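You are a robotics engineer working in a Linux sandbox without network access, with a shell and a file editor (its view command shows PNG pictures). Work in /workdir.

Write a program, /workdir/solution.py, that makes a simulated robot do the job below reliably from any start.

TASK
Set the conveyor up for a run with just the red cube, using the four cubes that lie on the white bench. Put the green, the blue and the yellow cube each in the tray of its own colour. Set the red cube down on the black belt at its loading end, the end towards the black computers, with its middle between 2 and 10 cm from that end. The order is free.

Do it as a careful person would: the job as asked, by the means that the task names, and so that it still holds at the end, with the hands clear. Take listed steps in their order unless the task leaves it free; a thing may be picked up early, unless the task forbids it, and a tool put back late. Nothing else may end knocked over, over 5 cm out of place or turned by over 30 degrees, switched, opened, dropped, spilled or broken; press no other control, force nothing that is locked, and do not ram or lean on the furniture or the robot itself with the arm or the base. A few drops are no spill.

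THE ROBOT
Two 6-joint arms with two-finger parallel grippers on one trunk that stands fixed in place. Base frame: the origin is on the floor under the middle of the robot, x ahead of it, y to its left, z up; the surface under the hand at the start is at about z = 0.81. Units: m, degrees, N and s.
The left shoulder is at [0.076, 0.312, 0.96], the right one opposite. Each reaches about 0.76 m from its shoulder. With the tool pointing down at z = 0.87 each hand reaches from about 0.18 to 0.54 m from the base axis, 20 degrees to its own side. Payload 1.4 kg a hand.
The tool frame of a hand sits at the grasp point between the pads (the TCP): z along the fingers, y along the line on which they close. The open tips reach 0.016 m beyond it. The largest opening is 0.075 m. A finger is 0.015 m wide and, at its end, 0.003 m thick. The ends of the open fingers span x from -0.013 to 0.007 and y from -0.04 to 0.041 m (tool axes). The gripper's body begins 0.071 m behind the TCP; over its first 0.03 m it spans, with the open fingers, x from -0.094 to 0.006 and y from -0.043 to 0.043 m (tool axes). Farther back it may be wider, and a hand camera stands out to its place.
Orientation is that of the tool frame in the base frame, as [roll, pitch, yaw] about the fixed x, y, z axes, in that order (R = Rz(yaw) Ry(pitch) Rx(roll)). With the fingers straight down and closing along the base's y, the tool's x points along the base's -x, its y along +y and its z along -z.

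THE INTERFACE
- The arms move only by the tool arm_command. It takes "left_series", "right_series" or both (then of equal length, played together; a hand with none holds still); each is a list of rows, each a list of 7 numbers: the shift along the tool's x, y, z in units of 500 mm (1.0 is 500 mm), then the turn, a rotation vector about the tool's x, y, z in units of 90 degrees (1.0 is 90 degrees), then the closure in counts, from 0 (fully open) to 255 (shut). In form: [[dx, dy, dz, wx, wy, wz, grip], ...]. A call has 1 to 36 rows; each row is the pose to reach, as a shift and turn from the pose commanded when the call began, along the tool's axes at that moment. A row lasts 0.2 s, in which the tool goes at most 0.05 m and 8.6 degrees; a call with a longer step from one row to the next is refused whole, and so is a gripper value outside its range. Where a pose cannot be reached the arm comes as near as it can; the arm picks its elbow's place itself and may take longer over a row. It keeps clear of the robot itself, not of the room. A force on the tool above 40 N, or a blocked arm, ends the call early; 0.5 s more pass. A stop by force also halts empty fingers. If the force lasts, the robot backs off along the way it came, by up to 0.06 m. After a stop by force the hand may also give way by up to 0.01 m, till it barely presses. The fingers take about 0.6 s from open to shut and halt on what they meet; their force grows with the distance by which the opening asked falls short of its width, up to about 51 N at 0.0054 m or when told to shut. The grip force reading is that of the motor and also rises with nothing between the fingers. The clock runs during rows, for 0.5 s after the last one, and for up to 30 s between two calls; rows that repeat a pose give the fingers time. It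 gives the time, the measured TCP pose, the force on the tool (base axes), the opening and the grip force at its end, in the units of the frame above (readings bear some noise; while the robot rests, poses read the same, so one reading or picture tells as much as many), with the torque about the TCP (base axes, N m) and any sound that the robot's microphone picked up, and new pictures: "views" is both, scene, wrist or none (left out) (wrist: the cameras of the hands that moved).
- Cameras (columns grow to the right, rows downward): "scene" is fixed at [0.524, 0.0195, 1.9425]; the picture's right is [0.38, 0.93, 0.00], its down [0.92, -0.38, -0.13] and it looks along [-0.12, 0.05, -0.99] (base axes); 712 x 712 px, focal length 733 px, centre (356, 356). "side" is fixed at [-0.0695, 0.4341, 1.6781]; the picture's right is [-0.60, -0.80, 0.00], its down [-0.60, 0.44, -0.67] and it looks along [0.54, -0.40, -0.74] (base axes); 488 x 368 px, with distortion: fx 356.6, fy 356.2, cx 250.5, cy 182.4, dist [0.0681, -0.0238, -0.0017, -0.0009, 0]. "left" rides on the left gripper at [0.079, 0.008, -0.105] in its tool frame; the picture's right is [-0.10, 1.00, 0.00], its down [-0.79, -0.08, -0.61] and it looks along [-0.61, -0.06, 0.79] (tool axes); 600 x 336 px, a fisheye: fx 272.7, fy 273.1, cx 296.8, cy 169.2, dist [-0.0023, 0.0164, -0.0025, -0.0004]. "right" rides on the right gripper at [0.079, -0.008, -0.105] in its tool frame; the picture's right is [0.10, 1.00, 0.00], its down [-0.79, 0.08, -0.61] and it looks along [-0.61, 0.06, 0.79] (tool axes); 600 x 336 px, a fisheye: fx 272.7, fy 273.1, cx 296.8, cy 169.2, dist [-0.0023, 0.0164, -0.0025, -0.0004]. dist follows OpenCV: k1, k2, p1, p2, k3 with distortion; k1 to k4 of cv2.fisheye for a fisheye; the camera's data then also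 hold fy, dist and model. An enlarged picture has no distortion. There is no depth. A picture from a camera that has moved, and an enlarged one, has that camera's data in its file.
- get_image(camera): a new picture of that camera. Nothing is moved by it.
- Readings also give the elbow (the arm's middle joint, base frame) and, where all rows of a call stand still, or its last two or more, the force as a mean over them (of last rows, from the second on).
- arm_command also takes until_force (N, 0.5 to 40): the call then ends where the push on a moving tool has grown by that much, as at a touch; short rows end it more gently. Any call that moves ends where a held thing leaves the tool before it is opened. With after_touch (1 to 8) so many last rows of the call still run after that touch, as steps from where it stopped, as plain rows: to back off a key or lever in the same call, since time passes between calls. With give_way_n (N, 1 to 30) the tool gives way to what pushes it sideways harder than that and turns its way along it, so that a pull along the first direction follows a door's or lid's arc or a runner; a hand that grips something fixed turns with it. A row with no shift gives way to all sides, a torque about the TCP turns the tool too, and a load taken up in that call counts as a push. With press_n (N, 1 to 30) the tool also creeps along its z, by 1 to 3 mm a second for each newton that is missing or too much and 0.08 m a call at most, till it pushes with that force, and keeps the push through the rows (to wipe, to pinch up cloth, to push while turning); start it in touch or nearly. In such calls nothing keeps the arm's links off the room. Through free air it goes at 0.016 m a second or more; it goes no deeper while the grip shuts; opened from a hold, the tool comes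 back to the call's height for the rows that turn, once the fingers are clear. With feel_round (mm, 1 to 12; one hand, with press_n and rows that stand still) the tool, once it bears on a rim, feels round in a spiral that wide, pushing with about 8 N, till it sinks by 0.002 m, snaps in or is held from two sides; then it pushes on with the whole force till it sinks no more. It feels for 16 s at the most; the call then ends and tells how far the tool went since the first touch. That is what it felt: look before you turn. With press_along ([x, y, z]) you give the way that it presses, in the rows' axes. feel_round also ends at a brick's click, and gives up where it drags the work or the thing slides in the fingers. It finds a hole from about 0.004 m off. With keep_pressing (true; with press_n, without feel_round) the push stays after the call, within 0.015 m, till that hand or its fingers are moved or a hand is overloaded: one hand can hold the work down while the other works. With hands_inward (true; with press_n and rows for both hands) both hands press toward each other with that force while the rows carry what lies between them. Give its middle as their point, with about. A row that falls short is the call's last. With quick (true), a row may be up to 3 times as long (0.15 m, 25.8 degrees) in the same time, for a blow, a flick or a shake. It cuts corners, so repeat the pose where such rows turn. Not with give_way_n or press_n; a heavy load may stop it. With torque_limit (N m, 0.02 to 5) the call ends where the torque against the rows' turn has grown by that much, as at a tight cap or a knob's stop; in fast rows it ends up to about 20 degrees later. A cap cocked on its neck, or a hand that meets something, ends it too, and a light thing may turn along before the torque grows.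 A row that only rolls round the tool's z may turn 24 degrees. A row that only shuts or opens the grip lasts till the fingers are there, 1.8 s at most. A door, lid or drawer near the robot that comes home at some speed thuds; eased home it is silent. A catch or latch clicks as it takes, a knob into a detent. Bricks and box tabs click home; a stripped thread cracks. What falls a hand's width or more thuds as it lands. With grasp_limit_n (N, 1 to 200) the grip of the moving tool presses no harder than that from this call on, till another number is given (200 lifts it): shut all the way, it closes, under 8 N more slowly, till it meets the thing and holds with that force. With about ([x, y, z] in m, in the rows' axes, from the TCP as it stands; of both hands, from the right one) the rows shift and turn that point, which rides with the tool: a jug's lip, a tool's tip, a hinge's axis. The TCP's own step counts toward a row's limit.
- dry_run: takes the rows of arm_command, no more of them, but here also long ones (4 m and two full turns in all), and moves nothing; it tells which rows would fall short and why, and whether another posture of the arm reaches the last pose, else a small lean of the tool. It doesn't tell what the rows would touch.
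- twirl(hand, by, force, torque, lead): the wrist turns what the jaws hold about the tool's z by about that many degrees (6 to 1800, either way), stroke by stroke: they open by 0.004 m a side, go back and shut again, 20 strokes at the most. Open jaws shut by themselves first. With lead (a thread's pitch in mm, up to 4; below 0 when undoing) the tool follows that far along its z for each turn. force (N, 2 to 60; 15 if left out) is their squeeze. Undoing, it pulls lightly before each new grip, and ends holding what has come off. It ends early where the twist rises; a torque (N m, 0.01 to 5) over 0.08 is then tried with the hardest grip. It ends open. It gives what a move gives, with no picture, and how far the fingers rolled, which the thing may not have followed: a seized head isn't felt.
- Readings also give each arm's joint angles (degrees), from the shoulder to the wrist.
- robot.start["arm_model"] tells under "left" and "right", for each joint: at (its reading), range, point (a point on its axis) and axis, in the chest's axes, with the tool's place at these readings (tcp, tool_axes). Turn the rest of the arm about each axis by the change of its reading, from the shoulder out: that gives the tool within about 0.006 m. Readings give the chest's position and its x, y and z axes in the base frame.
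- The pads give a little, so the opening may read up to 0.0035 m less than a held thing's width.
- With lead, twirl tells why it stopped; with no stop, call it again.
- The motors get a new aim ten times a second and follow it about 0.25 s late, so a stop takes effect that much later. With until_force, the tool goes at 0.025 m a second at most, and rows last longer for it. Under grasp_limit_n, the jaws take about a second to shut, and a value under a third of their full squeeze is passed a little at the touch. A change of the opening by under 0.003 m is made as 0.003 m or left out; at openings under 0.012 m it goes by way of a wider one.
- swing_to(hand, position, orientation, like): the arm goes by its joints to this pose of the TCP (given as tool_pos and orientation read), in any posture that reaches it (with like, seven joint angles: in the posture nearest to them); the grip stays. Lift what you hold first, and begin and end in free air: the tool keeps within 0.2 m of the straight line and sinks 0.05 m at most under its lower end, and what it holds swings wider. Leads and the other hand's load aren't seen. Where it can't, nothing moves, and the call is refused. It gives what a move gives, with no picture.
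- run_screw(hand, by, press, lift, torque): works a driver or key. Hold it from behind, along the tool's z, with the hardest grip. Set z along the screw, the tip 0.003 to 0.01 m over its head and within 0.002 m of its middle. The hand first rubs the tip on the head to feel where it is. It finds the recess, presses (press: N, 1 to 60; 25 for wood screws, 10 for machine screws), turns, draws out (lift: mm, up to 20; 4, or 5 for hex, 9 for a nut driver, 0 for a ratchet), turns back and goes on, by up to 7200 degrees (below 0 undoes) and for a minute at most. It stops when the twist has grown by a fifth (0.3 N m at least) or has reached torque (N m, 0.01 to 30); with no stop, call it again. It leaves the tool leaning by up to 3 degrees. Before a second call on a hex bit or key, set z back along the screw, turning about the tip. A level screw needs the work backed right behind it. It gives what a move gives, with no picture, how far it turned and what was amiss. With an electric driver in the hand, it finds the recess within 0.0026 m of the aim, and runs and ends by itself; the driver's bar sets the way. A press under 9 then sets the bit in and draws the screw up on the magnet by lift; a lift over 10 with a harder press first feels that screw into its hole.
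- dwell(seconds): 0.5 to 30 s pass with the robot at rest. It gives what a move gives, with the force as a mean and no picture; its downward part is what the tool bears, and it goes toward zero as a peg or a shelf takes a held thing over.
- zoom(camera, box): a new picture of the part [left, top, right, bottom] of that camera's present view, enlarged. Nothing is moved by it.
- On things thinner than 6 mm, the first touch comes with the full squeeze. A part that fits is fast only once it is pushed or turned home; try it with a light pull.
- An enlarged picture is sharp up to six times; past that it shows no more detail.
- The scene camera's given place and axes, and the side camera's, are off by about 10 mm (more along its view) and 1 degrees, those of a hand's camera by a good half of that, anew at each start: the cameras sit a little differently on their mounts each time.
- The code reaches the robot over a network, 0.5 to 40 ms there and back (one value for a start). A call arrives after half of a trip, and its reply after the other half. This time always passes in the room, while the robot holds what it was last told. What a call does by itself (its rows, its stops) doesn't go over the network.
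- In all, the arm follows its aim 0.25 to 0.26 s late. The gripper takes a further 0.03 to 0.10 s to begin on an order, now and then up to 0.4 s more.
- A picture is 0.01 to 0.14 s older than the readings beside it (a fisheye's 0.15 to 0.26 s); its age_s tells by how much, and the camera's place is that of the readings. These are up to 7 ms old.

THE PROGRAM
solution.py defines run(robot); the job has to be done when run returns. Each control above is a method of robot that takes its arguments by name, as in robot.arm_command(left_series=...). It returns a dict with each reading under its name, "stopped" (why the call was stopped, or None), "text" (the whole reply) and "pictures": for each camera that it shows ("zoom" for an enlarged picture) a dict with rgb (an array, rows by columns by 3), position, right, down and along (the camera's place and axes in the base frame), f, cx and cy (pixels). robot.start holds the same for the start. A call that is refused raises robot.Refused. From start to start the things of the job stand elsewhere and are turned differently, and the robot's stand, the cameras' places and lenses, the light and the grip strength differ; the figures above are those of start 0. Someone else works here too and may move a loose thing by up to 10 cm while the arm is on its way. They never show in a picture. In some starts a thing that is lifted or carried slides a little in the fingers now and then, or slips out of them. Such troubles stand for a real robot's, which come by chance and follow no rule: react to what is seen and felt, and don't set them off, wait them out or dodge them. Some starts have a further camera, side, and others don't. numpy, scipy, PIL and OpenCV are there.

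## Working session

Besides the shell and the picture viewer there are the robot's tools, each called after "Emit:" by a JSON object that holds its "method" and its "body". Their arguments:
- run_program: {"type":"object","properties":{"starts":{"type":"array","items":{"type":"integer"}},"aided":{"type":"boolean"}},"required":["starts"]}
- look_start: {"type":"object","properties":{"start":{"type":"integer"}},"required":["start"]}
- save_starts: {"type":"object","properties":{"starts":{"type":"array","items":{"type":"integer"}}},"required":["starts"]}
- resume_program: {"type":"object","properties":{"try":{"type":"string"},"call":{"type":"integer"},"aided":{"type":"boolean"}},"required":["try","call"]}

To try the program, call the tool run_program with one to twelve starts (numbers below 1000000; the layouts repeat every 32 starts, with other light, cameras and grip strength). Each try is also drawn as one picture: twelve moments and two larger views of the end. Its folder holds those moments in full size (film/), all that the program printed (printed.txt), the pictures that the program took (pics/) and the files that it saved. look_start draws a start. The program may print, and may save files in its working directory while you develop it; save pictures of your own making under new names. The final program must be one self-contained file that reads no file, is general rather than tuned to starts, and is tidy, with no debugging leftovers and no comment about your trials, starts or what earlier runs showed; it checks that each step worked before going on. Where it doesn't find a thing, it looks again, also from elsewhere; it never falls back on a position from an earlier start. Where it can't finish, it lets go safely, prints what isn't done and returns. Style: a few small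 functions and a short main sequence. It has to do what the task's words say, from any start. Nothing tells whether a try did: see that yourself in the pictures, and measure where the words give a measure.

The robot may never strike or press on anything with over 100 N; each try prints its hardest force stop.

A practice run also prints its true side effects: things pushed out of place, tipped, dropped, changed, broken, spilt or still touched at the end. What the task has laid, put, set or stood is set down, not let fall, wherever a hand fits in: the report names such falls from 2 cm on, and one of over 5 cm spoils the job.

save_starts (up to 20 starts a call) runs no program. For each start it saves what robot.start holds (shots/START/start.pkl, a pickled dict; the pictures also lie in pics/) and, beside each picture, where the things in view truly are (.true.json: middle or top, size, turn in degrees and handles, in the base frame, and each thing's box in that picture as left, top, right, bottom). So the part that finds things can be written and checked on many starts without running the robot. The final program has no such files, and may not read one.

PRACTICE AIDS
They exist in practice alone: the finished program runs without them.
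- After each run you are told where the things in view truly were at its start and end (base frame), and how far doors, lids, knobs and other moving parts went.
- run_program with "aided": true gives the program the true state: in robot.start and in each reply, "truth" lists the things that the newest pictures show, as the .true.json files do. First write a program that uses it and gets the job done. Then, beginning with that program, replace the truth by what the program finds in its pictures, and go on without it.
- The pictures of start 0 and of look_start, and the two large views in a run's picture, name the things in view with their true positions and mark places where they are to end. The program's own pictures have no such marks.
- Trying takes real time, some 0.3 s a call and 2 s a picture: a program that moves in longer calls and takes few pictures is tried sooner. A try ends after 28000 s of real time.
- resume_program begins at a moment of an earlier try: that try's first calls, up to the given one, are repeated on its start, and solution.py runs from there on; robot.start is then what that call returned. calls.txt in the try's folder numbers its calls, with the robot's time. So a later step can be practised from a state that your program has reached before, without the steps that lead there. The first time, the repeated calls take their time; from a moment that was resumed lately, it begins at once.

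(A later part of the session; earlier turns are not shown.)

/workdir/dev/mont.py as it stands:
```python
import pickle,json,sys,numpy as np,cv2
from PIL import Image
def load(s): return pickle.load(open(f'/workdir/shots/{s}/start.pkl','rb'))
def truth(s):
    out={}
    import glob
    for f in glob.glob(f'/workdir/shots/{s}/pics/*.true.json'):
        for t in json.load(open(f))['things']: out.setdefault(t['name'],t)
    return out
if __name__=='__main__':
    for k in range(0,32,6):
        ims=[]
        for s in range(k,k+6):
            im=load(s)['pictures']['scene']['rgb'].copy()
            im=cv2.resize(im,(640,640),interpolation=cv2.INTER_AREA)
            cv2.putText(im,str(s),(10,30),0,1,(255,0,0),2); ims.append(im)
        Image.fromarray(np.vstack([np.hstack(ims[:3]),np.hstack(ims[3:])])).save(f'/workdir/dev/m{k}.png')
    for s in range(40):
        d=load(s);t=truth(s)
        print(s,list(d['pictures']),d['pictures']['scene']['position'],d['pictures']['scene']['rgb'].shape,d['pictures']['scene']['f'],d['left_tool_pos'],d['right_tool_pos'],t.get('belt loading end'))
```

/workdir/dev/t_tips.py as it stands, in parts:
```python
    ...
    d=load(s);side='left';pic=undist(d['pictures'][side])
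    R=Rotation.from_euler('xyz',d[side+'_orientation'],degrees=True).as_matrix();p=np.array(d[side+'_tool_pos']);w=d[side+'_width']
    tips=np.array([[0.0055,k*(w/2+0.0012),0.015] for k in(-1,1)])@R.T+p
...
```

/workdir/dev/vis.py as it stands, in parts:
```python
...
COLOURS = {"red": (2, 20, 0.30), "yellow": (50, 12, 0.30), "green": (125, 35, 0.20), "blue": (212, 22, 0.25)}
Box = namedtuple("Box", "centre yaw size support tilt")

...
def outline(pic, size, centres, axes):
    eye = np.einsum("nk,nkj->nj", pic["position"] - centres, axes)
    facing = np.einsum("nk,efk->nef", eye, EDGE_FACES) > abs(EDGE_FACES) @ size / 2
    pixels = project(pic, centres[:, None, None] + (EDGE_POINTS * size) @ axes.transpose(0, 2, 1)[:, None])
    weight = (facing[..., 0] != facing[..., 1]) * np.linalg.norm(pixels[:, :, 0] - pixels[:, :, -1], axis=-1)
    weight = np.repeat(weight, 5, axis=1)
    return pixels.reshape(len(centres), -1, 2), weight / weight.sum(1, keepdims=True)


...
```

View /workdir/dev/v.png

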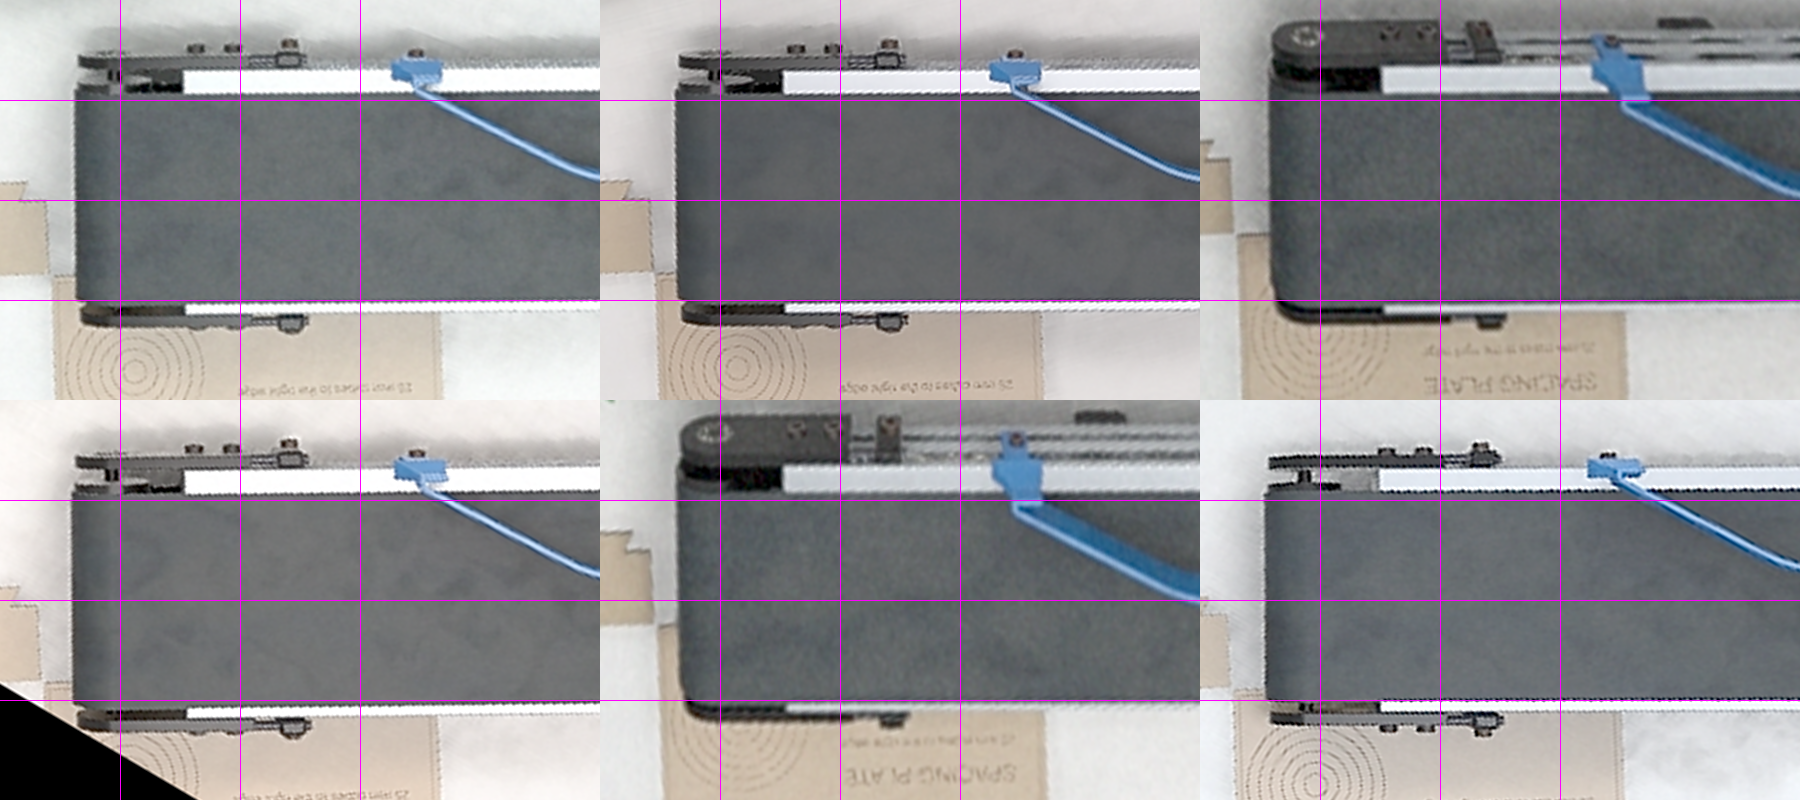

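```bash
cd /workdir && cat > dev/main.py <<'E'
"""Sort the green, blue and yellow cube into their trays and set the red cube on the belt's loading end.

The scene camera maps the bench. Each hand's camera, calibrated on its own fingertips, steers the
grasp and ties the map to the arm. After every cube, and after every surprise, the bench is mapped anew.
"""
import itertools
from collections import namedtuple

import cv2
import numpy as np
from scipy.ndimage import map_coordinates
from scipy.spatial.transform import Rotation

# The workplace (m).
BENCH, BELT, TRAY_WALL, BELT_WIDTH = 0.900, 0.955, 0.003, 0.104
CUBE = np.array([0.025, 0.025, 0.025])
TRAY = np.array([0.095, 0.095, 0.032])
WORK_AREA = ([0.28, -0.42], [0.85, 0.56])
COLOURS = {"red": (2, 20, 0.30), "yellow": (50, 12, 0.30),  # hue, its spread, least saturation
           "green": (125, 35, 0.20), "blue": (212, 22, 0.25)}

# The hands (m).
SIDES = {"left": 1, "right": -1}
FULL_OPENING, OPENING = 0.075, 0.044
GRASP_DEPTH = 0.0085  # the cube's middle lies this far beyond the TCP
AMPLE, SCANT = 0.020, 0.006  # margins of a pose: more is no better, less is avoided
UP = np.array([0.0, 0.0, 1.0])

Box = namedtuple("Box", "centre yaw size support", defaults=[1.0])
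Pose = namedtuple("Pose", "margin heading pitch point")  # a way to hold a cube whose middle is at point
Move = namedtuple("Move", "margin colour side pick to_goal")


class Setback(Exception):
    """A step did not work out; the bench has to be looked at again."""


# ---------------------------------------------------------------- pictures

def project(pic, points):
    d = points - pic["position"]
    depth = np.maximum(d @ pic["along"], 1e-3)
    return np.stack([pic["cx"] + pic["f"] * (d @ pic["right"]) / depth,
                     pic["cy"] + pic["f"] * (d @ pic["down"]) / depth], -1) - 0.5


def on_plane(pic, point, z):
    """Where the line of sight to a point meets the height z."""
    ray = point - pic["position"]
    return pic["position"] + ray * (z - pic["position"][2]) / ray[2]


def sample(image, pixels, outside=0.0):
    return map_coordinates(image, [pixels[..., 1], pixels[..., 0]], order=1, cval=outside)


def grid(low, high, z, step=0.004):
    x, y = np.meshgrid(*(np.arange(a, b, step) for a, b in zip(low, high)), indexing="ij")
    return np.stack([x, y, np.full(x.shape, z)], -1)


def around(point, radius):
    return grid(point[:2] - radius, point[:2] + radius, point[2]).reshape(-1, 3)


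def balanced(pic):
    """The picture with the bench's white as 1."""
    rgb = cv2.GaussianBlur(pic["rgb"].astype(np.float32), (0, 0), 0.6)
    grey = rgb.min(2)
    return rgb / np.median(rgb[grey >= np.percentile(grey, 85)], axis=0).clip(1)


def colour_mask(pic, colour):
    hue, sat, val = cv2.split(cv2.cvtColor(balanced(pic), cv2.COLOR_RGB2HSV))
    middle, spread, least = COLOURS[colour]
    mask = (abs((hue - middle + 180) % 360 - 180) < spread) & (sat > least) & (sat * val > 0.06)
    return cv2.morphologyEx(mask.astype(np.uint8), cv2.MORPH_OPEN, np.ones((3, 3)))


def edge_distance(mask):
    inside, outside = (cv2.distanceTransform(m, cv2.DIST_L2, 5) for m in (mask, 1 - mask))
    return cv2.GaussianBlur(np.where(mask, 0.5 - inside, outside - 0.5).astype(np.float32), (0, 0), 0.8)


def unit_box_edges():
    """Five points on each edge of a unit box, and the normals of the two faces that meet there."""
    points, faces = [], []
    for (a, b), i, j in itertools.product(itertools.combinations(np.eye(3), 2), (-1, 1), (-1, 1)):
        points.append([(i * a + j * b + t * np.cross(a, b)) / 2 for t in np.linspace(-0.8, 0.8, 5)])
        faces.append([i * a, j * b])
    return np.array(points), np.array(faces)


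EDGE_POINTS, EDGE_FACES = unit_box_edges()


def outline(pic, size, poses):
    """Pixels along the outline of boxes, with their shares of it. A pose: x, y, z (mm), yaw, two tilts."""
    tilt = Rotation.from_rotvec(poses[:, [4, 5, 3]] * [1, 1, 0], degrees=True)
    axes = (tilt * Rotation.from_euler("z", poses[:, 3:4], degrees=True)).as_matrix()
    centres = poses[:, :3] / 1000
    eye = np.einsum("nk,nkj->nj", pic["position"] - centres, axes)
    facing = np.einsum("nk,efk->nef", eye, EDGE_FACES) > abs(EDGE_FACES) @ size / 2
    pixels = project(pic, centres[:, None, None] + (EDGE_POINTS * size) @ axes.transpose(0, 2, 1)[:, None])
    length = np.linalg.norm(pixels[:, :, 0] - pixels[:, :, -1], axis=-1)
    share = np.repeat((facing[..., 0] != facing[..., 1]) * length, 5, axis=1)
    return pixels.reshape(len(poses), -1, 2), share / share.sum(1, keepdims=True).clip(1e-9)


def fit_box(pic, mask, size, centres, least_support):
    """The box near one of the centres whose outline follows the mask's best, or None."""
    centres = centres[sample(mask, project(pic, centres)) > 0]
    if not len(centres):
        return None
    pixel = 1000 * np.linalg.norm(centres.mean(0) - pic["position"]) / pic["f"]
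    field = edge_distance(mask) * pixel
    fine = max(0.6, 1.2 * pixel) + 8 * (size[0] - CUBE[0])
    prior = np.array([0, 0, 1 / 25, 0, 1 / 4, 1 / 4]) ** 2

    def gaps(poses):
        pixels, share = outline(pic, size, poses)
        return sample(field, pixels, 1e3), share

    def seed(yaw):
        poses = np.column_stack([centres * 1000, np.tile([yaw, 0, 0], (len(centres), 1))])
        gap, share = gaps(poses)
        cost = (np.minimum(abs(gap), 6) * share).sum(1)
        return cost.min(), poses[cost.argmin()]

    def refine(start):
        pose = start
        for tolerance in np.geomspace(5, fine, 14):
            gap, share = gaps(pose + 0.1 * np.vstack([np.zeros(6), np.eye(6)]))
            slope = (gap[1:] - gap[0]) / 0.1
            pull = slope * share[0] / (1 + (gap[0] / tolerance) ** 2) ** 2 * 30 / fine ** 2
            pose = pose - np.linalg.solve(pull @ slope.T + np.diag(prior + 0.01),
                                          pull @ gap[0] + prior * (pose - start))
        gap, share = gaps(pose[None])
        return Box(pose[:3] / 1000, pose[3] % 90, size, (share / (1 + (gap / (1.5 * fine)) ** 4)).sum())

    seeds = sorted(map(seed, range(0, 90, 10)), key=lambda s: s[0])[:4]
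    best = max((refine(pose) for _, pose in seeds), key=lambda box: box.support)
    return best if best.support >= least_support else None


def find_belt(pic):
    """The belt's end on the robot's right, where the computers stand: dark between bright rails."""
    step, light = 0.002, balanced(pic)[..., 0].clip(0, 0.7)
    across, along = np.meshgrid(np.arange(-30, 31) * step, np.arange(-5, 90) * step, indexing="ij")
    belt = (abs(across) < BELT_WIDTH / 2) & (along > 0)
    rails = (abs(across) > BELT_WIDTH / 2) & (along > 0.06)
    beyond = (abs(across) < BELT_WIDTH / 2) & (along < 0)
    kernel = np.float32(0.7 * rails / rails.sum() + 0.3 * beyond / beyond.sum() - belt / belt.sum())
    found = []
    for yaw in range(-12, 13):
        points = grid([0.45, -0.45], [1.0, 0.45], BELT, step) @ turn_z(yaw).T
        score = cv2.matchTemplate(sample(light, project(pic, points), 0.3), kernel, cv2.TM_CCORR)
        i, j = np.unravel_index(score.argmax(), score.shape)
        found.append(Box(points[i + 30, j + 5], yaw, None, score.max()))
    best = max(found, key=lambda box: box.support)
    return best if best.support > 0.27 else None


def find_fingertip(pic, guess):
    """The pixel of the dark, colourless finger's point near the guessed pixel, or None."""
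    rgb = balanced(pic)
    dark = (rgb.max(2) < 0.58) & (np.ptp(rgb, axis=2) < 0.05 + 0.15 * rgb.max(2))
    reach = int(0.13 * pic["f"])
    left, top = np.maximum(guess - reach, 0).astype(int)
    window = dark[top:top + int(2.4 * reach), left:left + 2 * reach].astype(np.uint8)
    count, labels, stats, _ = cv2.connectedComponentsWithStats(
        cv2.morphologyEx(window, cv2.MORPH_OPEN, np.ones((3, 3))))
    if count < 2:
        return None
    rows, columns = np.nonzero(labels == 1 + stats[1:, cv2.CC_STAT_AREA].argmax())
    pointed = np.count_nonzero(rows < rows.min() + 0.2 * reach) < 0.06 * reach ** 2
    if rows.min() == 0 or not pointed:
        return None
    return np.array([left + columns[rows <= rows.min() + 1].mean(), top + rows.min() - 0.5])


# ---------------------------------------------------------------- the map

def turn_z(degrees):
    return Rotation.from_euler("z", degrees, degrees=True).as_matrix()


def local(box, points):
    return (points - box.centre) @ turn_z(box.yaw)


def quarter_turn(angle):
    """The same turn of a square, between -45 and 45 degrees."""
    return (angle + 45) % 90 - 45


def within(box, points, margin=0.0):
    return (abs(local(box, points)[..., :2]) < box.size[:2] / 2 + margin).all(-1)


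def conveyor_parts(belt):
    """The conveyor's body and the guides that stand above its belt."""
    def part(start, width, top):
        middle = belt.centre + turn_z(belt.yaw) @ [0, (start + 0.66) / 2, 0]
        return Box(np.r_[middle[:2], (BENCH + top) / 2], belt.yaw, np.array([width, 0.66 - start, top - BENCH]))
    return {"conveyor": part(0, 0.15, BELT), "guides": part(0.155, 0.15, BELT + 0.027)}


def find_cube(pic, colour, world):
    """A cube on the bench, in another colour's tray or on the belt."""
    mask, found = colour_mask(pic, colour), []
    for floor in (BENCH, BELT) if "belt" in world else (BENCH,):
        height = floor + CUBE[2] / 2
        centres = grid(*WORK_AREA, height).reshape(-1, 3)
        if "belt" in world:
            centres = centres[within(world["conveyor"], centres) == (floor == BELT)]
            centres = centres[local(world["belt"], centres)[:, 0] < BELT_WIDTH / 2]
        if colour + " tray" in world:
            centres = centres[~within(world[colour + " tray"], centres, 0.006)]
        cube = fit_box(pic, mask, CUBE, centres, 0.8)
        if cube:
            found.append(cube._replace(centre=on_plane(pic, cube.centre, height)))
    return max(found, key=lambda box: box.support, default=None)


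def find_things(pic, known):
    """All that the picture shows, by name. Known things only help to tell cubes from their surroundings."""
    things = {}
    belt = known.get("belt") or find_belt(pic)
    if belt:
        things.update(conveyor_parts(belt), belt=belt)
    for colour in ("green", "blue", "yellow"):
        centres = grid(*WORK_AREA, BENCH + TRAY[2] / 2).reshape(-1, 3)
        tray = fit_box(pic, colour_mask(pic, colour), TRAY, centres, 0.68)
        if tray:
            things[colour + " tray"] = tray._replace(centre=on_plane(pic, tray.centre, centres[0, 2]))
    for colour in COLOURS:
        cube = find_cube(pic, colour, {**known, **things})
        if cube:
            things[colour + " cube"] = cube
    return things


def scene_picture(robot):
    return robot.get_image(camera="scene")["pictures"]["scene"]


def update_map(robot, world, held=None):
    """Take in what the scene camera sees past the arm. True if something has been moved."""
    seen = find_things(scene_picture(robot), world)
    moved = {name: box for name, box in seen.items() if name != held and name in world
             and (np.linalg.norm(box.centre - world[name].centre) > 0.008
                  or abs(quarter_turn(box.yaw - world[name].yaw)) > 12)}
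    world.update(moved)
    for name in moved:
        print(f"the {name} has been moved")
    return bool(moved)


def at_goal(world, colour):
    cube = world.get(colour + " cube")
    if colour != "red":
        return False
    if cube is None or "belt" not in world:
        return False
    across, along, _ = local(world["belt"], cube.centre)
    return cube.centre[2] > BELT and 0.042 < along < 0.095 and abs(across) < 0.038


# ---------------------------------------------------------------- planning

def tool_axes(heading, pitch):
    """Tool frames that close level, with the fingers pitched down from the level heading."""
    a, p = np.broadcast_arrays(np.radians(heading), np.radians(pitch))
    z = np.stack([np.cos(a) * np.cos(p), np.sin(a) * np.cos(p), -np.sin(p)], -1)
    y = np.stack([-np.sin(a), np.cos(a), 0 * a], -1)
    return np.stack([np.cross(y, z), y, z], -1)


def arm_base(side):
    return np.array([0.06, 0.3 * SIDES[side], 0.96])


def bearing(side, point):
    d = point - arm_base(side)
    return np.degrees(np.arctan2(d[..., 1], d[..., 0]))


def spare_reach(side, axes, tcp):
    """How much farther the elbow could stretch; negative where the arm cannot take the pose."""
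    upper, fore = 0.264, 0.2522
    wrist = tcp - 0.1663 * axes[..., 2] - 0.044 * axes[..., 0] - arm_base(side)
    radius = np.hypot(wrist[..., 0], wrist[..., 1])
    link = np.arctan2((axes[..., :2, 2] * wrist[..., :2]).sum(-1) / radius, axes[..., 2, 2]) % (2 * np.pi)
    out, up = radius - 0.02 - 0.074 * np.sin(link), wrist[..., 2] - 0.074 * np.cos(link)
    span = np.hypot(out, up)
    forearm = np.arctan2(out, up) + np.arccos(((span ** 2 + fore ** 2 - upper ** 2) / (2 * span * fore)).clip(-1, 1))
    wrist_bend = np.degrees(link - forearm) - 13.8
    return np.where((abs(wrist_bend) < 84) & (span > 0.16), upper + fore - span, -1.0)


def hand_points(side):
    """Points on the fingers and body, and on the camera with its stalk (tool frame)."""
    z = np.linspace(0.016, -0.072, 12)
    back = np.interp(-z, [-0.016, 0.04, 0.07], [-0.009, -0.046, -0.094])
    thick = np.interp(-z, [-0.016, 0.04, 0.058], [0.003, 0.013, 0.025])
    fingers = [[x, s * (OPENING / 2 + t), level] for level, b, t in zip(z, back, thick)
               for x in (0.006, b / 2, b) for s in (-1, 1)]
    body = list(itertools.product((0.006, -0.094), (-0.043, 0, 0.043), (-0.075, -0.1)))
    corners = np.array(list(itertools.product((-0.012, 0, 0.012), repeat=3)))
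    camera = corners @ [[0.79, 0, 0.61], [0, 1, 0], [-0.61, 0, 0.79]] + [0.087, 0.008 * SIDES[side], -0.118]
    stalk = [[x, 0, -0.11] for x in (0.02, 0.04, 0.06)]
    return np.array(fingers + body), np.vstack([camera, stalk])


def distance(name, box, points):
    """From points to a thing that stands on the bench; trays are hollow."""
    d = local(box, points)
    q = abs(d[..., :2]) - box.size[:2] / 2
    level = np.linalg.norm(q.clip(0), axis=-1) + q.max(-1).clip(None, 0)
    if "tray" in name:
        level = abs(level + TRAY_WALL / 2) - TRAY_WALL / 2
    above = d[..., 2] - box.size[2] / 2
    return np.hypot(level.clip(0), above.clip(0)) + np.maximum(level, above).clip(None, 0)


def rate_poses(arm, world, colour, points, headings, pitches):
    """Every reachable combination, with its margin: the least of its clearances and its spare reach."""
    i, heading, pitch = (v.ravel() for v in np.meshgrid(np.arange(len(points)), headings, pitches))
    point, axes = points[i], tool_axes(heading, pitch)
    tcp = point - GRASP_DEPTH * axes[..., 2]
    spare = np.minimum(*(spare_reach(arm.side, axes, tcp + arm.shift + h * UP) for h in (0, 0.03)))
    askew = abs((heading - bearing(arm.side, point) + 180) % 360 - 180)
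    keep = (spare > 0.002) & (askew < 75)
    point, axes, tcp, heading, pitch = point[keep], axes[keep], tcp[keep], heading[keep], pitch[keep]
    fingers, camera = (tcp[:, None] + p @ axes.transpose(0, 2, 1) for p in hand_points(arm.side))
    margin = np.minimum(2.5 * spare[keep], camera[..., 2].min(1) - BENCH)
    for name, box in world.items():
        if name not in ("belt", colour + " cube"):
            margin = np.minimum(margin, distance(name, box, camera).min(1))
            if box.centre[2] + box.size[2] / 2 > points[0, 2] - CUBE[2] / 2 + 0.005:
                margin = np.minimum(margin, distance(name, box, fingers).min(1) + 0.003)
    margin = margin.clip(None, AMPLE) - 2e-5 * askew[keep]
    return [Pose(*values) for values in zip(margin, heading, pitch, point)]


def pick_poses(arm, world, colour):
    cube = world[colour + " cube"]
    headings = [cube.yaw + face + twist for face in (-180, -90, 0, 90) for twist in (-8, 0, 8)]
    poses = rate_poses(arm, world, colour, cube.centre[None], headings, np.arange(10, 86, 2))
    return [p._replace(margin=p.margin - 4e-4 * abs(quarter_turn(p.heading - cube.yaw))) for p in poses]


def goal_poses(arm, world, colour):
    if colour != "red":
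        tray = world[colour + " tray"]
        point = np.r_[tray.centre[:2], BENCH + TRAY_WALL + CUBE[2] / 2]
        return rate_poses(arm, world, colour, point[None], np.arange(-100, 101, 5), np.arange(30, 86, 2))
    belt = world["belt"]
    spots = np.array(list(itertools.product((-0.02, -0.012, -0.004), (0.06, 0.068, 0.076), [CUBE[2] / 2 + 0.003])))
    poses = rate_poses(arm, world, colour, belt.centre + spots @ turn_z(belt.yaw).T,
                       np.arange(-60, 61, 4), np.arange(10, 50, 2))
    return [p._replace(margin=p.margin - 0.2 * np.linalg.norm(local(belt, p.point)[:2] - [0, 0.068])) for p in poses]


def with_tilt(place, pick):
    """A placing's margin, less a toll for tilting the cube against how it was picked up."""
    tilt = abs(place.pitch - pick.pitch)
    return place.margin - 2e-4 * tilt - (tilt > 32)


def best_per_pitch(poses):
    return list({p.pitch: p for p in sorted(poses, key=lambda p: p.margin)}.values())


def direct_move(arm, world, colour):
    pairs = itertools.product(best_per_pitch(pick_poses(arm, world, colour)),
                              best_per_pitch(goal_poses(arm, world, colour)))
    moves = [Move(min(pick.margin, with_tilt(place, pick)) + 0.1 * (pick.margin + with_tilt(place, pick) - 2 * AMPLE)
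                  + 2e-5 * pick.pitch, colour, arm.side, pick, True) for pick, place in pairs]
    return max(moves, key=lambda m: m.margin, default=Move(-1, colour, arm.side, None, True))


def bench_poses(arm, world, colour, pitch):
    """Ways to set a cube down on free bench, between the trays' front row and the conveyor."""
    spots = grid([-0.26, 0.0], [-0.13, 0.36], BENCH + CUBE[2] / 2 - BELT, 0.03).reshape(-1, 3)
    spots = world["belt"].centre + (spots - [0, 0.1, 0]) @ turn_z(world["belt"].yaw).T
    for name, box in world.items():
        if name not in ("belt", colour + " cube"):
            spots = spots[~within(box, spots, 0.035)]
    return rate_poses(arm, world, colour, spots, np.arange(-75, 76, 15), [pitch]) if len(spots) else []


def relay_pose(arm, arms, world, colour, pitch):
    """The place on the bench from which the cube can best be taken on to its goal, or None."""
    onward = [a for a in arms.values() if any(p.margin > 0 for p in goal_poses(a, world, colour))]
    rated = []
    for pose in bench_poses(arm, world, colour, pitch):
        if pose.margin > SCANT:
            after = {**world, colour + " cube": Box(pose.point, pose.heading % 90, CUBE)}
            again = max((p.margin + 1e-4 * (p.pitch - 85) for a in onward for p in pick_poses(a, after, colour)), default=-1)
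            rated.append(pose._replace(margin=min(pose.margin, again + 0.003)))
    return max(rated, key=lambda p: p.margin, default=None)


def plan(arms, world, colours):
    """The move with the widest margin: straight to a goal if that will do, else to a handier place first."""
    moves = [direct_move(arm, world, colour) for colour in colours for arm in arms.values()]
    if max(m.margin for m in moves) < SCANT / 2:
        for colour, arm in itertools.product(colours, arms.values()):
            pick = max(pick_poses(arm, world, colour), key=lambda p: p.margin + 2e-5 * p.pitch, default=None)
            place = pick and relay_pose(arm, arms, world, colour, pick.pitch)
            if place:
                moves.append(Move(min(pick.margin, place.margin) - SCANT / 2, colour, arm.side, pick, False))
    best = max(moves, key=lambda m: m.margin)
    return best if best.margin > -0.008 else None


# ---------------------------------------------------------------- an arm

class Arm:
    def __init__(self, robot, side):
        self.robot, self.side, self.reading = robot, side, robot.start
        self.opening = FULL_OPENING
        self.shift = np.zeros(3)  # from the map to where this arm has to be sent
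        self.mount = np.zeros(3)  # the error of the camera's place, in the tool frame

    @property
    def tcp(self):
        return np.array(self.reading[self.side + "_tool_pos"])

    @property
    def axes(self):
        return Rotation.from_euler("xyz", self.reading[self.side + "_orientation"], degrees=True).as_matrix()

    @property
    def holding(self):
        return self.opening == 0 and 0.018 < self.reading[self.side + "_width"] < 0.037

    def play(self, steps, **options):
        grip = 255 * (1 - self.opening / FULL_OPENING)
        rows = [[*map(float, step), grip] for step in steps]
        self.reading = self.robot.arm_command(**{self.side + "_series": rows}, **options)

    def move(self, axes, tcp, stride=0.025, **options):
        """One smooth move. It starts from the measured pose, so repeating it takes out the arm's lag."""
        held = self.holding
        shift = self.axes.T @ (tcp - self.tcp)
        turn = Rotation.from_matrix(self.axes.T @ axes).as_rotvec(degrees=True)
        count = min(35, int(max(np.linalg.norm(shift) / stride, np.linalg.norm(turn) / 5)) + 1)
        shares = (1 - np.cos(np.linspace(0, np.pi, count + 1)[1:])) / 2
        self.play([np.r_[shift / 0.5, turn / 90] * s for s in [*shares, 1]], **options)
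        if held and not self.holding:
            raise Setback("the cube slipped out of the fingers")
        if self.reading["stopped"] and not options:
            raise Setback(f"the {self.side} arm was stopped: {self.reading['stopped']}")

    def settle(self, axes, tcp, tolerance, **options):
        for _ in range(5):
            self.move(axes, tcp, **options)
            if np.linalg.norm(tcp - self.tcp) < tolerance:
                break

    def hover(self, axes, tcp, tolerance=0.006):
        """Go to a pose in free air, drawn back towards the shoulder as far as the reach demands."""
        inward = (arm_base(self.side) - tcp) * [1, 1, 0]
        steps = tcp + np.linspace(0, 0.3, 61)[:, None] * inward
        self.settle(axes, steps[np.argmax(spare_reach(self.side, axes, steps) > 0.003)], tolerance)

    def rise(self, height):
        """Go straight up until the fingertips and the camera are above that height."""
        lowest = self.tcp[2] + (np.vstack(hand_points(self.side)) @ self.axes[2]).min()
        if lowest < height:
            self.hover(self.axes, self.tcp + (height - lowest) * UP)

    def set_opening(self, opening):
        self.opening = opening
        self.play([np.zeros(6)] * 3)

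    def park(self):
        self.rise(BELT + 0.015)
        self.hover(tool_axes(60 * SIDES[self.side], 70), np.array([0.2, 0.55 * SIDES[self.side], 1.03]), 0.03)

    def picture(self, box):
        pic = self.robot.zoom(camera=self.side, box=box)["pictures"]["zoom"]
        return {**pic, "position": pic["position"] + self.axes @ self.mount}

    def locate(self, pic, name, world, radius):
        """A thing as this hand's camera sees it, within the radius of where the map has it, or None."""
        box = world[name]
        expected = box.centre + self.shift
        seen = fit_box(pic, colour_mask(pic, name.split()[0]), box.size, around(expected, radius), 0.6)
        if seen and np.linalg.norm(seen.centre - expected) < radius + 0.02 and abs(quarter_turn(seen.yaw - box.yaw)) < 15:
            return seen
        return None


def fingertip_error(arm, pic):
    """The shift of the camera (tool frame) that puts both fingertips where they are seen, or None."""
    half = arm.reading[arm.side + "_width"] / 2 + 0.0012
    tips = arm.tcp + np.array([[0.0065, -half, 0.0145], [0.0065, half, 0.0145]]) @ arm.axes.T
    pixels = [find_fingertip(pic, guess) for guess in project(pic, tips)]
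    if any(p is None for p in pixels):
        return None
    rays = [pic["along"] + ((u + 0.5 - pic["cx"]) * pic["right"] + (v + 0.5 - pic["cy"]) * pic["down"]) / pic["f"]
            for u, v in pixels]
    across = [np.eye(3) - np.outer(r, r) / (r @ r) for r in rays]
    error = np.linalg.solve(sum(across), sum(a @ (t - pic["position"]) for a, t in zip(across, tips)))
    miss = np.linalg.norm(across[0] @ (tips[0] - pic["position"] - error))
    return arm.axes.T @ error if miss < 0.0015 and np.linalg.norm(error) < 0.025 else None


def calibrate(arm, world):
    """Look down on the bench: find the fingertips against it, then the shift from the map to the arm."""
    names = [n for n in world if "cube" in n or "tray" in n]
    middle = np.mean([world[n].centre for n in names], axis=0)
    for swing, radius in ((10, 0.38), (0, 0.42), (20, 0.36), (-8, 0.40), (14, 0.44)):
        heading = bearing(arm.side, middle) + swing * SIDES[arm.side] * (arm.side == "left")
        heading = bearing(arm.side, middle) + swing * SIDES[arm.side] - 10 * (arm.side == "left") * 0 + 10 * (arm.side == "right")
        arm.hover(tool_axes(heading, 74), arm_base(arm.side) + turn_z(heading) @ [radius, 0, 0.05])
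        error = fingertip_error(arm, arm.picture([180, 30, 420, 230]))
        if error is None:
            continue
        arm.mount = arm.mount + error
        pic = arm.picture([130, 0, 470, 336])
        seen = {n: arm.locate(pic, n, world, 0.07) for n in names}
        shifts = [box.centre - world[n].centre for n, box in seen.items() if box]
        if shifts:
            arm.shift = np.median(shifts, axis=0) * [1, 1, 0]
            return True
    return False


# ---------------------------------------------------------------- picking and placing

def tcp_for(arm, pose):
    axes = tool_axes(pose.heading, pose.pitch)
    return axes, pose.point + arm.shift - GRASP_DEPTH * axes[:, 2]


def travel(arm, axes, tcp):
    """Go over the trays to a pose above the bench or the belt."""
    arm.rise(BENCH + TRAY[2] + 0.02)
    arm.hover(axes, tcp)


def pick(arm, world, colour, pose):
    name = colour + " cube"
    arm.opening = OPENING
    for height, back, radius in ((0.07, 0.03, 0.035), (0.033, 0, 0.012)):
        axes, tcp = tcp_for(arm, pose)
        arm.hover(axes, tcp + turn_z(pose.heading) @ [-back, 0, height], 0.004)
        if back and update_map(arm.robot, world):
            raise Setback("the bench has changed")
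        seen = arm.locate(arm.picture([190, 0, 410, 220]), name, world, radius)
        if seen is None:
            raise Setback(f"the {name} is not where the map has it")
        arm.shift = seen.centre - world[name].centre
    axes, tcp = tcp_for(arm, pose)
    arm.settle(axes, tcp + 0.02 * UP, 0.004)
    arm.settle(axes, tcp, 0.002, stride=0.01)
    if np.linalg.norm(tcp - arm.tcp) > 0.007:
        raise Setback(f"the hand did not get to the {name}")
    arm.set_opening(0)
    if not arm.holding:
        raise Setback(f"the fingers missed the {name}")
    arm.rise(pose.point[2] + 0.04)


def touch_down(arm, axes, tcp):
    """Lower the cube in short steps until the hand stops following. True if that is near the right height."""
    arm.move(axes, tcp + 0.016 * UP, stride=0.01)
    lag = 0.0
    while lag < 0.006 and arm.tcp[2] > tcp[2] - 0.025:
        start = arm.tcp[2]
        arm.move(axes, np.r_[tcp[:2], start - 0.005])
        lag = max(0.0, lag + 0.004 - (start - arm.tcp[2]))
    return abs(arm.tcp[2] - tcp[2]) < 0.02


def place(arm, world, colour, choose):
    """Carry the held cube to the pose that choose() gives on the current map, and set it down."""
    tray = colour + " tray"
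    for _ in range(5):
        pose = choose()
        if pose is None:
            break
        axes, tcp = tcp_for(arm, pose)
        travel(arm, axes, tcp + 0.047 * UP)
        if update_map(arm.robot, world, held=colour + " cube"):
            continue
        if tray in world and within(world[tray], pose.point):
            seen = arm.locate(arm.picture([130, 0, 470, 300]), tray, world, 0.02)
            if seen:
                arm.shift[:2] = (seen.centre - world[tray].centre)[:2]
            axes, tcp = tcp_for(arm, pose)
            arm.hover(axes, tcp + 0.04 * UP)
        if touch_down(arm, axes, tcp):
            arm.set_opening(OPENING)
            arm.rise(pose.point[2] + 0.035)
            return
    raise Setback(f"the {colour} cube could not be set down there")


def carry_out(move, arms, world):
    arm, colour = arms[move.side], move.colour

    def goal():
        return max(goal_poses(arm, world, colour), key=lambda p: with_tilt(p, move.pick), default=None)

    def relay():
        return relay_pose(arm, arms, world, colour, move.pick.pitch)

    pick(arm, world, colour, move.pick)
    place(arm, world, colour, goal if move.to_goal else relay)


def run(robot):
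    arms = {side: Arm(robot, side) for side in SIDES}
    for arm in arms.values():
        arm.park()
    world = find_things(scene_picture(robot), {})
    for arm in arms.values():
        calibrate(arm, world)
        arm.park()
    done = set()
    for _ in range(10):
        world = find_things(scene_picture(robot), {})
        todo = [c for c in COLOURS if c + " cube" in world and not at_goal(world, c)]
        move = todo and plan(arms, world, todo)
        if not move:
            break
        try:
            carry_out(move, arms, world)
        except Setback as setback:
            print(setback)
        arms[move.side].opening = FULL_OPENING if not arms[move.side].holding else 0
        arms[move.side].park()
E
cat > dev/t_plan.py <<'E'
from main import *
from mont import load,truth
import time,sys
class A:
    def __init__(s,side):s.side=side;s.shift=np.zeros(3)
arms={s:A(s) for s in SIDES}
def tworld(s):
    t=truth(s);w={}
    for n,v in t.items():
        if 'cube' in n or 'tray' in n:
            size=CUBE if 'cube' in n else TRAY
            w[n]=Box(np.r_[v['centre'][:2],BENCH+size[2]/2],v['yaw']%90,size)
    b=Box(np.array(t['belt loading end']['top'])+turn_z(-2)@[-0.002,-0.082,0],-2,None)
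    w.update(conveyor_parts(b),belt=b);return w
def sim(w):
    todo=list(COLOURS);o=''
    for k in range(8):
        if not todo:break
        m=plan(arms,w,todo)
        if not m:o+=' STUCK '+str(todo);break
        a=arms[m.side]
        p=max(goal_poses(a,w,m.colour),key=lambda p:with_tilt(p,m.pick)) if m.to_goal else relay_pose(a,arms,w,m.colour,m.pick.pitch)
        o+=f" {m.colour[0]}{m.side[0]}{'' if m.to_goal else '*'}({m.pick.pitch}:{m.pick.margin*1000:.0f} {p.pitch}:{p.margin*1000:.0f})"
        if m.to_goal:todo.remove(m.colour);del w[m.colour+' cube']
        else:w[m.colour+' cube']=Box(p.point,p.heading%90,CUBE)
    return o
if __name__=='__main__':
    for s in range(32):
        t0=time.time();print(s,sim(tworld(s)),f'{time.time()-t0:.1f}s')
E
cd dev && python3 t_plan.py && python3 -c "
from t_plan import *
E=[]
for s in range(40):
    w=find_things(load(s)['pictures']['scene'],{});t=tworld(s)
    miss=[n for n in t if n not in w]
    if miss:print(s,miss)
    if 'belt' not in w:continue
    E.append([*(((w['belt'].centre-t['belt'].centre)-(w['red cube'].centre-t['red cube'].centre))[:2]*1000),w['belt'].yaw,w['belt'].support*100])
np.set_printoptions(precision=0,suppress=True,linewidth=220);print(np.array(E).T)
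"
```

```text
0  bl(78:19 78:18) yl(80:19 80:17) rl(42:18 22:19) gr(68:11 68:17) 1.5s
1  yl(54:19 54:16) br(54:17 54:16) rr(42:20 22:18) gr(42:15 44:15) 1.2s
2  gr(54:20 54:16) bl(56:13 56:16) yl(64:20 64:17) rr(42:19 22:16) 1.2s
3  yl(64:20 64:16) gr(50:20 50:16) bl(54:17 54:16) rl*(56:20 56:20) rl*(62:20 62:20) rl*(62:20 62:20) rl*(62:20 62:20) rl*(62:20 62:20) 12.7s
4  yl(68:19 68:17) bl(72:18 72:17) gr(56:20 56:16) rl*(58:20 58:20) rl*(62:20 62:20) rl*(62:20 62:20) rl*(62:20 62:20) rl*(62:20 62:20) 13.4s
5  yl(56:19 56:16) bl(46:16 46:14) gr(62:20 62:16) rr(42:15 22:18) 1.2s
6  yl(60:19 60:16) bl(50:13 50:15) gl(56:20 56:16) rl(40:12 20:13) 1.2s
7  yl(66:19 66:17) bl(58:20 58:17) gr(50:16 50:15) rr*(68:20 68:20) rr*(74:20 74:20) rr*(74:20 74:20) rr*(74:20 74:20) rr*(74:20 74:20) 7.8s
8  bl(66:20 66:16) gr(52:17 54:16) yl(70:15 70:17) rr*(64:20 64:20) rr*(74:20 74:20) rr*(74:20 74:20) rr*(74:20 74:20) rr*(74:20 74:20) 14.4s
9  yl(80:19 80:17) gr(66:20 66:17) bl(72:20 72:16) rr(42:18 28:19) 1.4s
10  yl(62:20 62:16) bl(56:20 56:16) gr(48:18 48:15) rr*(62:20 62:20) rr*(66:20 66:20) rr*(66:20 66:20) rr*(66:20 66:20) rr*(66:20 66:20) 7.8s
11  gr(60:20 60:16) yl(62:20 62:16) br(58:20 58:16) rr(42:20 22:18) 1.0s
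12  yl(74:19 74:17) bl(70:20 70:16) gr(56:20 56:16) rr(42:19 28:19) 1.4s
13  yl(72:18 72:17) gr(56:19 56:16) br(54:19 54:16) rr(40:15 22:18) 1.1s
14  gr(56:20 56:16) yl(56:20 56:16) bl(46:20 46:15) rr(42:19 22:18) 1.1s
15  bl(64:16 64:16) yl(52:14 52:16) gl(38:10 38:10) rr*(68:20 68:20) rr*(74:20 74:20) rr*(74:20 74:20) rr*(74:20 74:20) rr*(74:20 74:20) 12.6s
16  yl(66:19 66:17) gr(60:20 60:16) bl(54:17 54:16) rr(42:19 22:16) 0.9s
17  br(52:19 52:16) gr(52:20 52:15) yl(54:16 54:15) rr(42:19 22:17) 0.9s
18  bl(60:17 60:15) yl(54:16 54:16) gr(42:16 44:15) rr*(62:19 62:20) rr*(74:20 74:20) rr*(74:20 74:20) rr*(74:20 74:20) rr*(74:20 74:20) 14.2s
19  gr(52:16 54:16) bl(50:20 50:15) yl(52:16 54:15) rr(42:19 22:18) 1.1s
20  bl(62:20 62:16) yl(60:19 60:16) gl(46:16 46:14) rr*(68:20 68:20) rl*(64:20 64:20) rl*(64:20 64:20) rl*(64:20 64:20) rl*(64:20 64:20) 2.8s
21  gl(54:20 54:16) bl(62:9 62:16) yl(64:18 64:16) rl(42:19 20:13) 0.9s
22  yl(58:19 58:16) gr(52:19 52:16) rr(40:11 22:16) bl(52:8 54:16) 1.0s
23  gr(56:20 56:16) yl(58:20 58:16) br(50:14 50:15) rr(42:18 22:18) 1.0s
24  br(56:16 56:16) yl(56:19 56:15) rr(42:19 22:13) gr(58:7 58:16) 0.8s
25  bl(68:18 68:17) yl(68:19 68:17) gl(54:17 54:16) rl*(62:20 62:20) rl*(62:20 62:20) rl*(62:20 62:20) rl*(62:20 62:20) rl*(62:20 62:20) 11.5s
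26  gr(66:20 66:16) yl(64:19 64:16) rr(40:14 22:18) bl(42:11 44:14) 1.1s
27  yl(62:20 62:16) gr(54:16 54:16) rr(42:19 22:18) br(54:13 54:16) 1.1s
28  bl(54:17 54:16) yl(56:19 56:16) gr(44:17 44:15) rl*(56:20 56:20) rl*(62:20 62:20) rl*(62:20 62:20) rl*(62:20 62:20) rl*(62:20 62:20) 15.7s
29  yl(62:17 62:17) gr(52:16 54:16) bl(50:18 50:15) rr*(60:19 60:20) rr*(60:20 60:20) rr*(60:20 60:20) rr*(60:20 60:20) rr*(60:20 60:20) 14.4s
30  yl(66:18 66:17) gr(56:16 56:16) rr(42:20 22:18) br(46:20 46:14) 1.0s
31  bl(58:20 58:16) yl(62:19 62:16) gr(42:16 44:14) rl(40:8 20:13) 0.8s
[[ -2.  -1.   0.  -3.  -0.  -3.  -0.  -5.  -4.  -2.  -2.   9.  -2.  -1.  -2.  -3.  -3.  -5.  -4.   1.  -3.  -5.  -6.   1.   5.   0.  -2.  -0.  -2.  -2.  -0.  -3.  -4.  -0.  -7.   2.  -1.  -8.   2.  -1.]
 [  3.  -4. -10.  -1.   5. -14.  -9.   1. -10.  -4.   0.  -2.  -5.   2.   3.  -5.  -6.  -4.   3.   4.   3.  -3.   3.   5.  -2.   4.   1.  -6. -17.   1.  -4.  -4.  -0.   1.  -4.  -2.  -7.  -5.   0.  -3.]
 [ -1.  -3.  -2.  -3.  -2.  -4.  -2.  -4.  -4.  -4.  -3.  -3.  -3.  -4.  -3.  -5.  -2.  -4.  -3.  -2.  -3.  -4.  -2.  -2.  -3.  -3.  -3.  -3.  -4.  -3.  -3.  -3.  -4.  -3.  -3.  -2.  -2.  -5.  -1.  -2.]
 [ 40.  41.  38.  40.  34.  35.  35.  37.  37.  38.  38.  36.  37.  39.  38.  36.  37.  37.  39.  36.  36.  38.  39.  34.  36.  38.  36.  37.  34.  37.  41.  39.  38.  39.  39.  39.  38.  36.  41.  38.]]
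```

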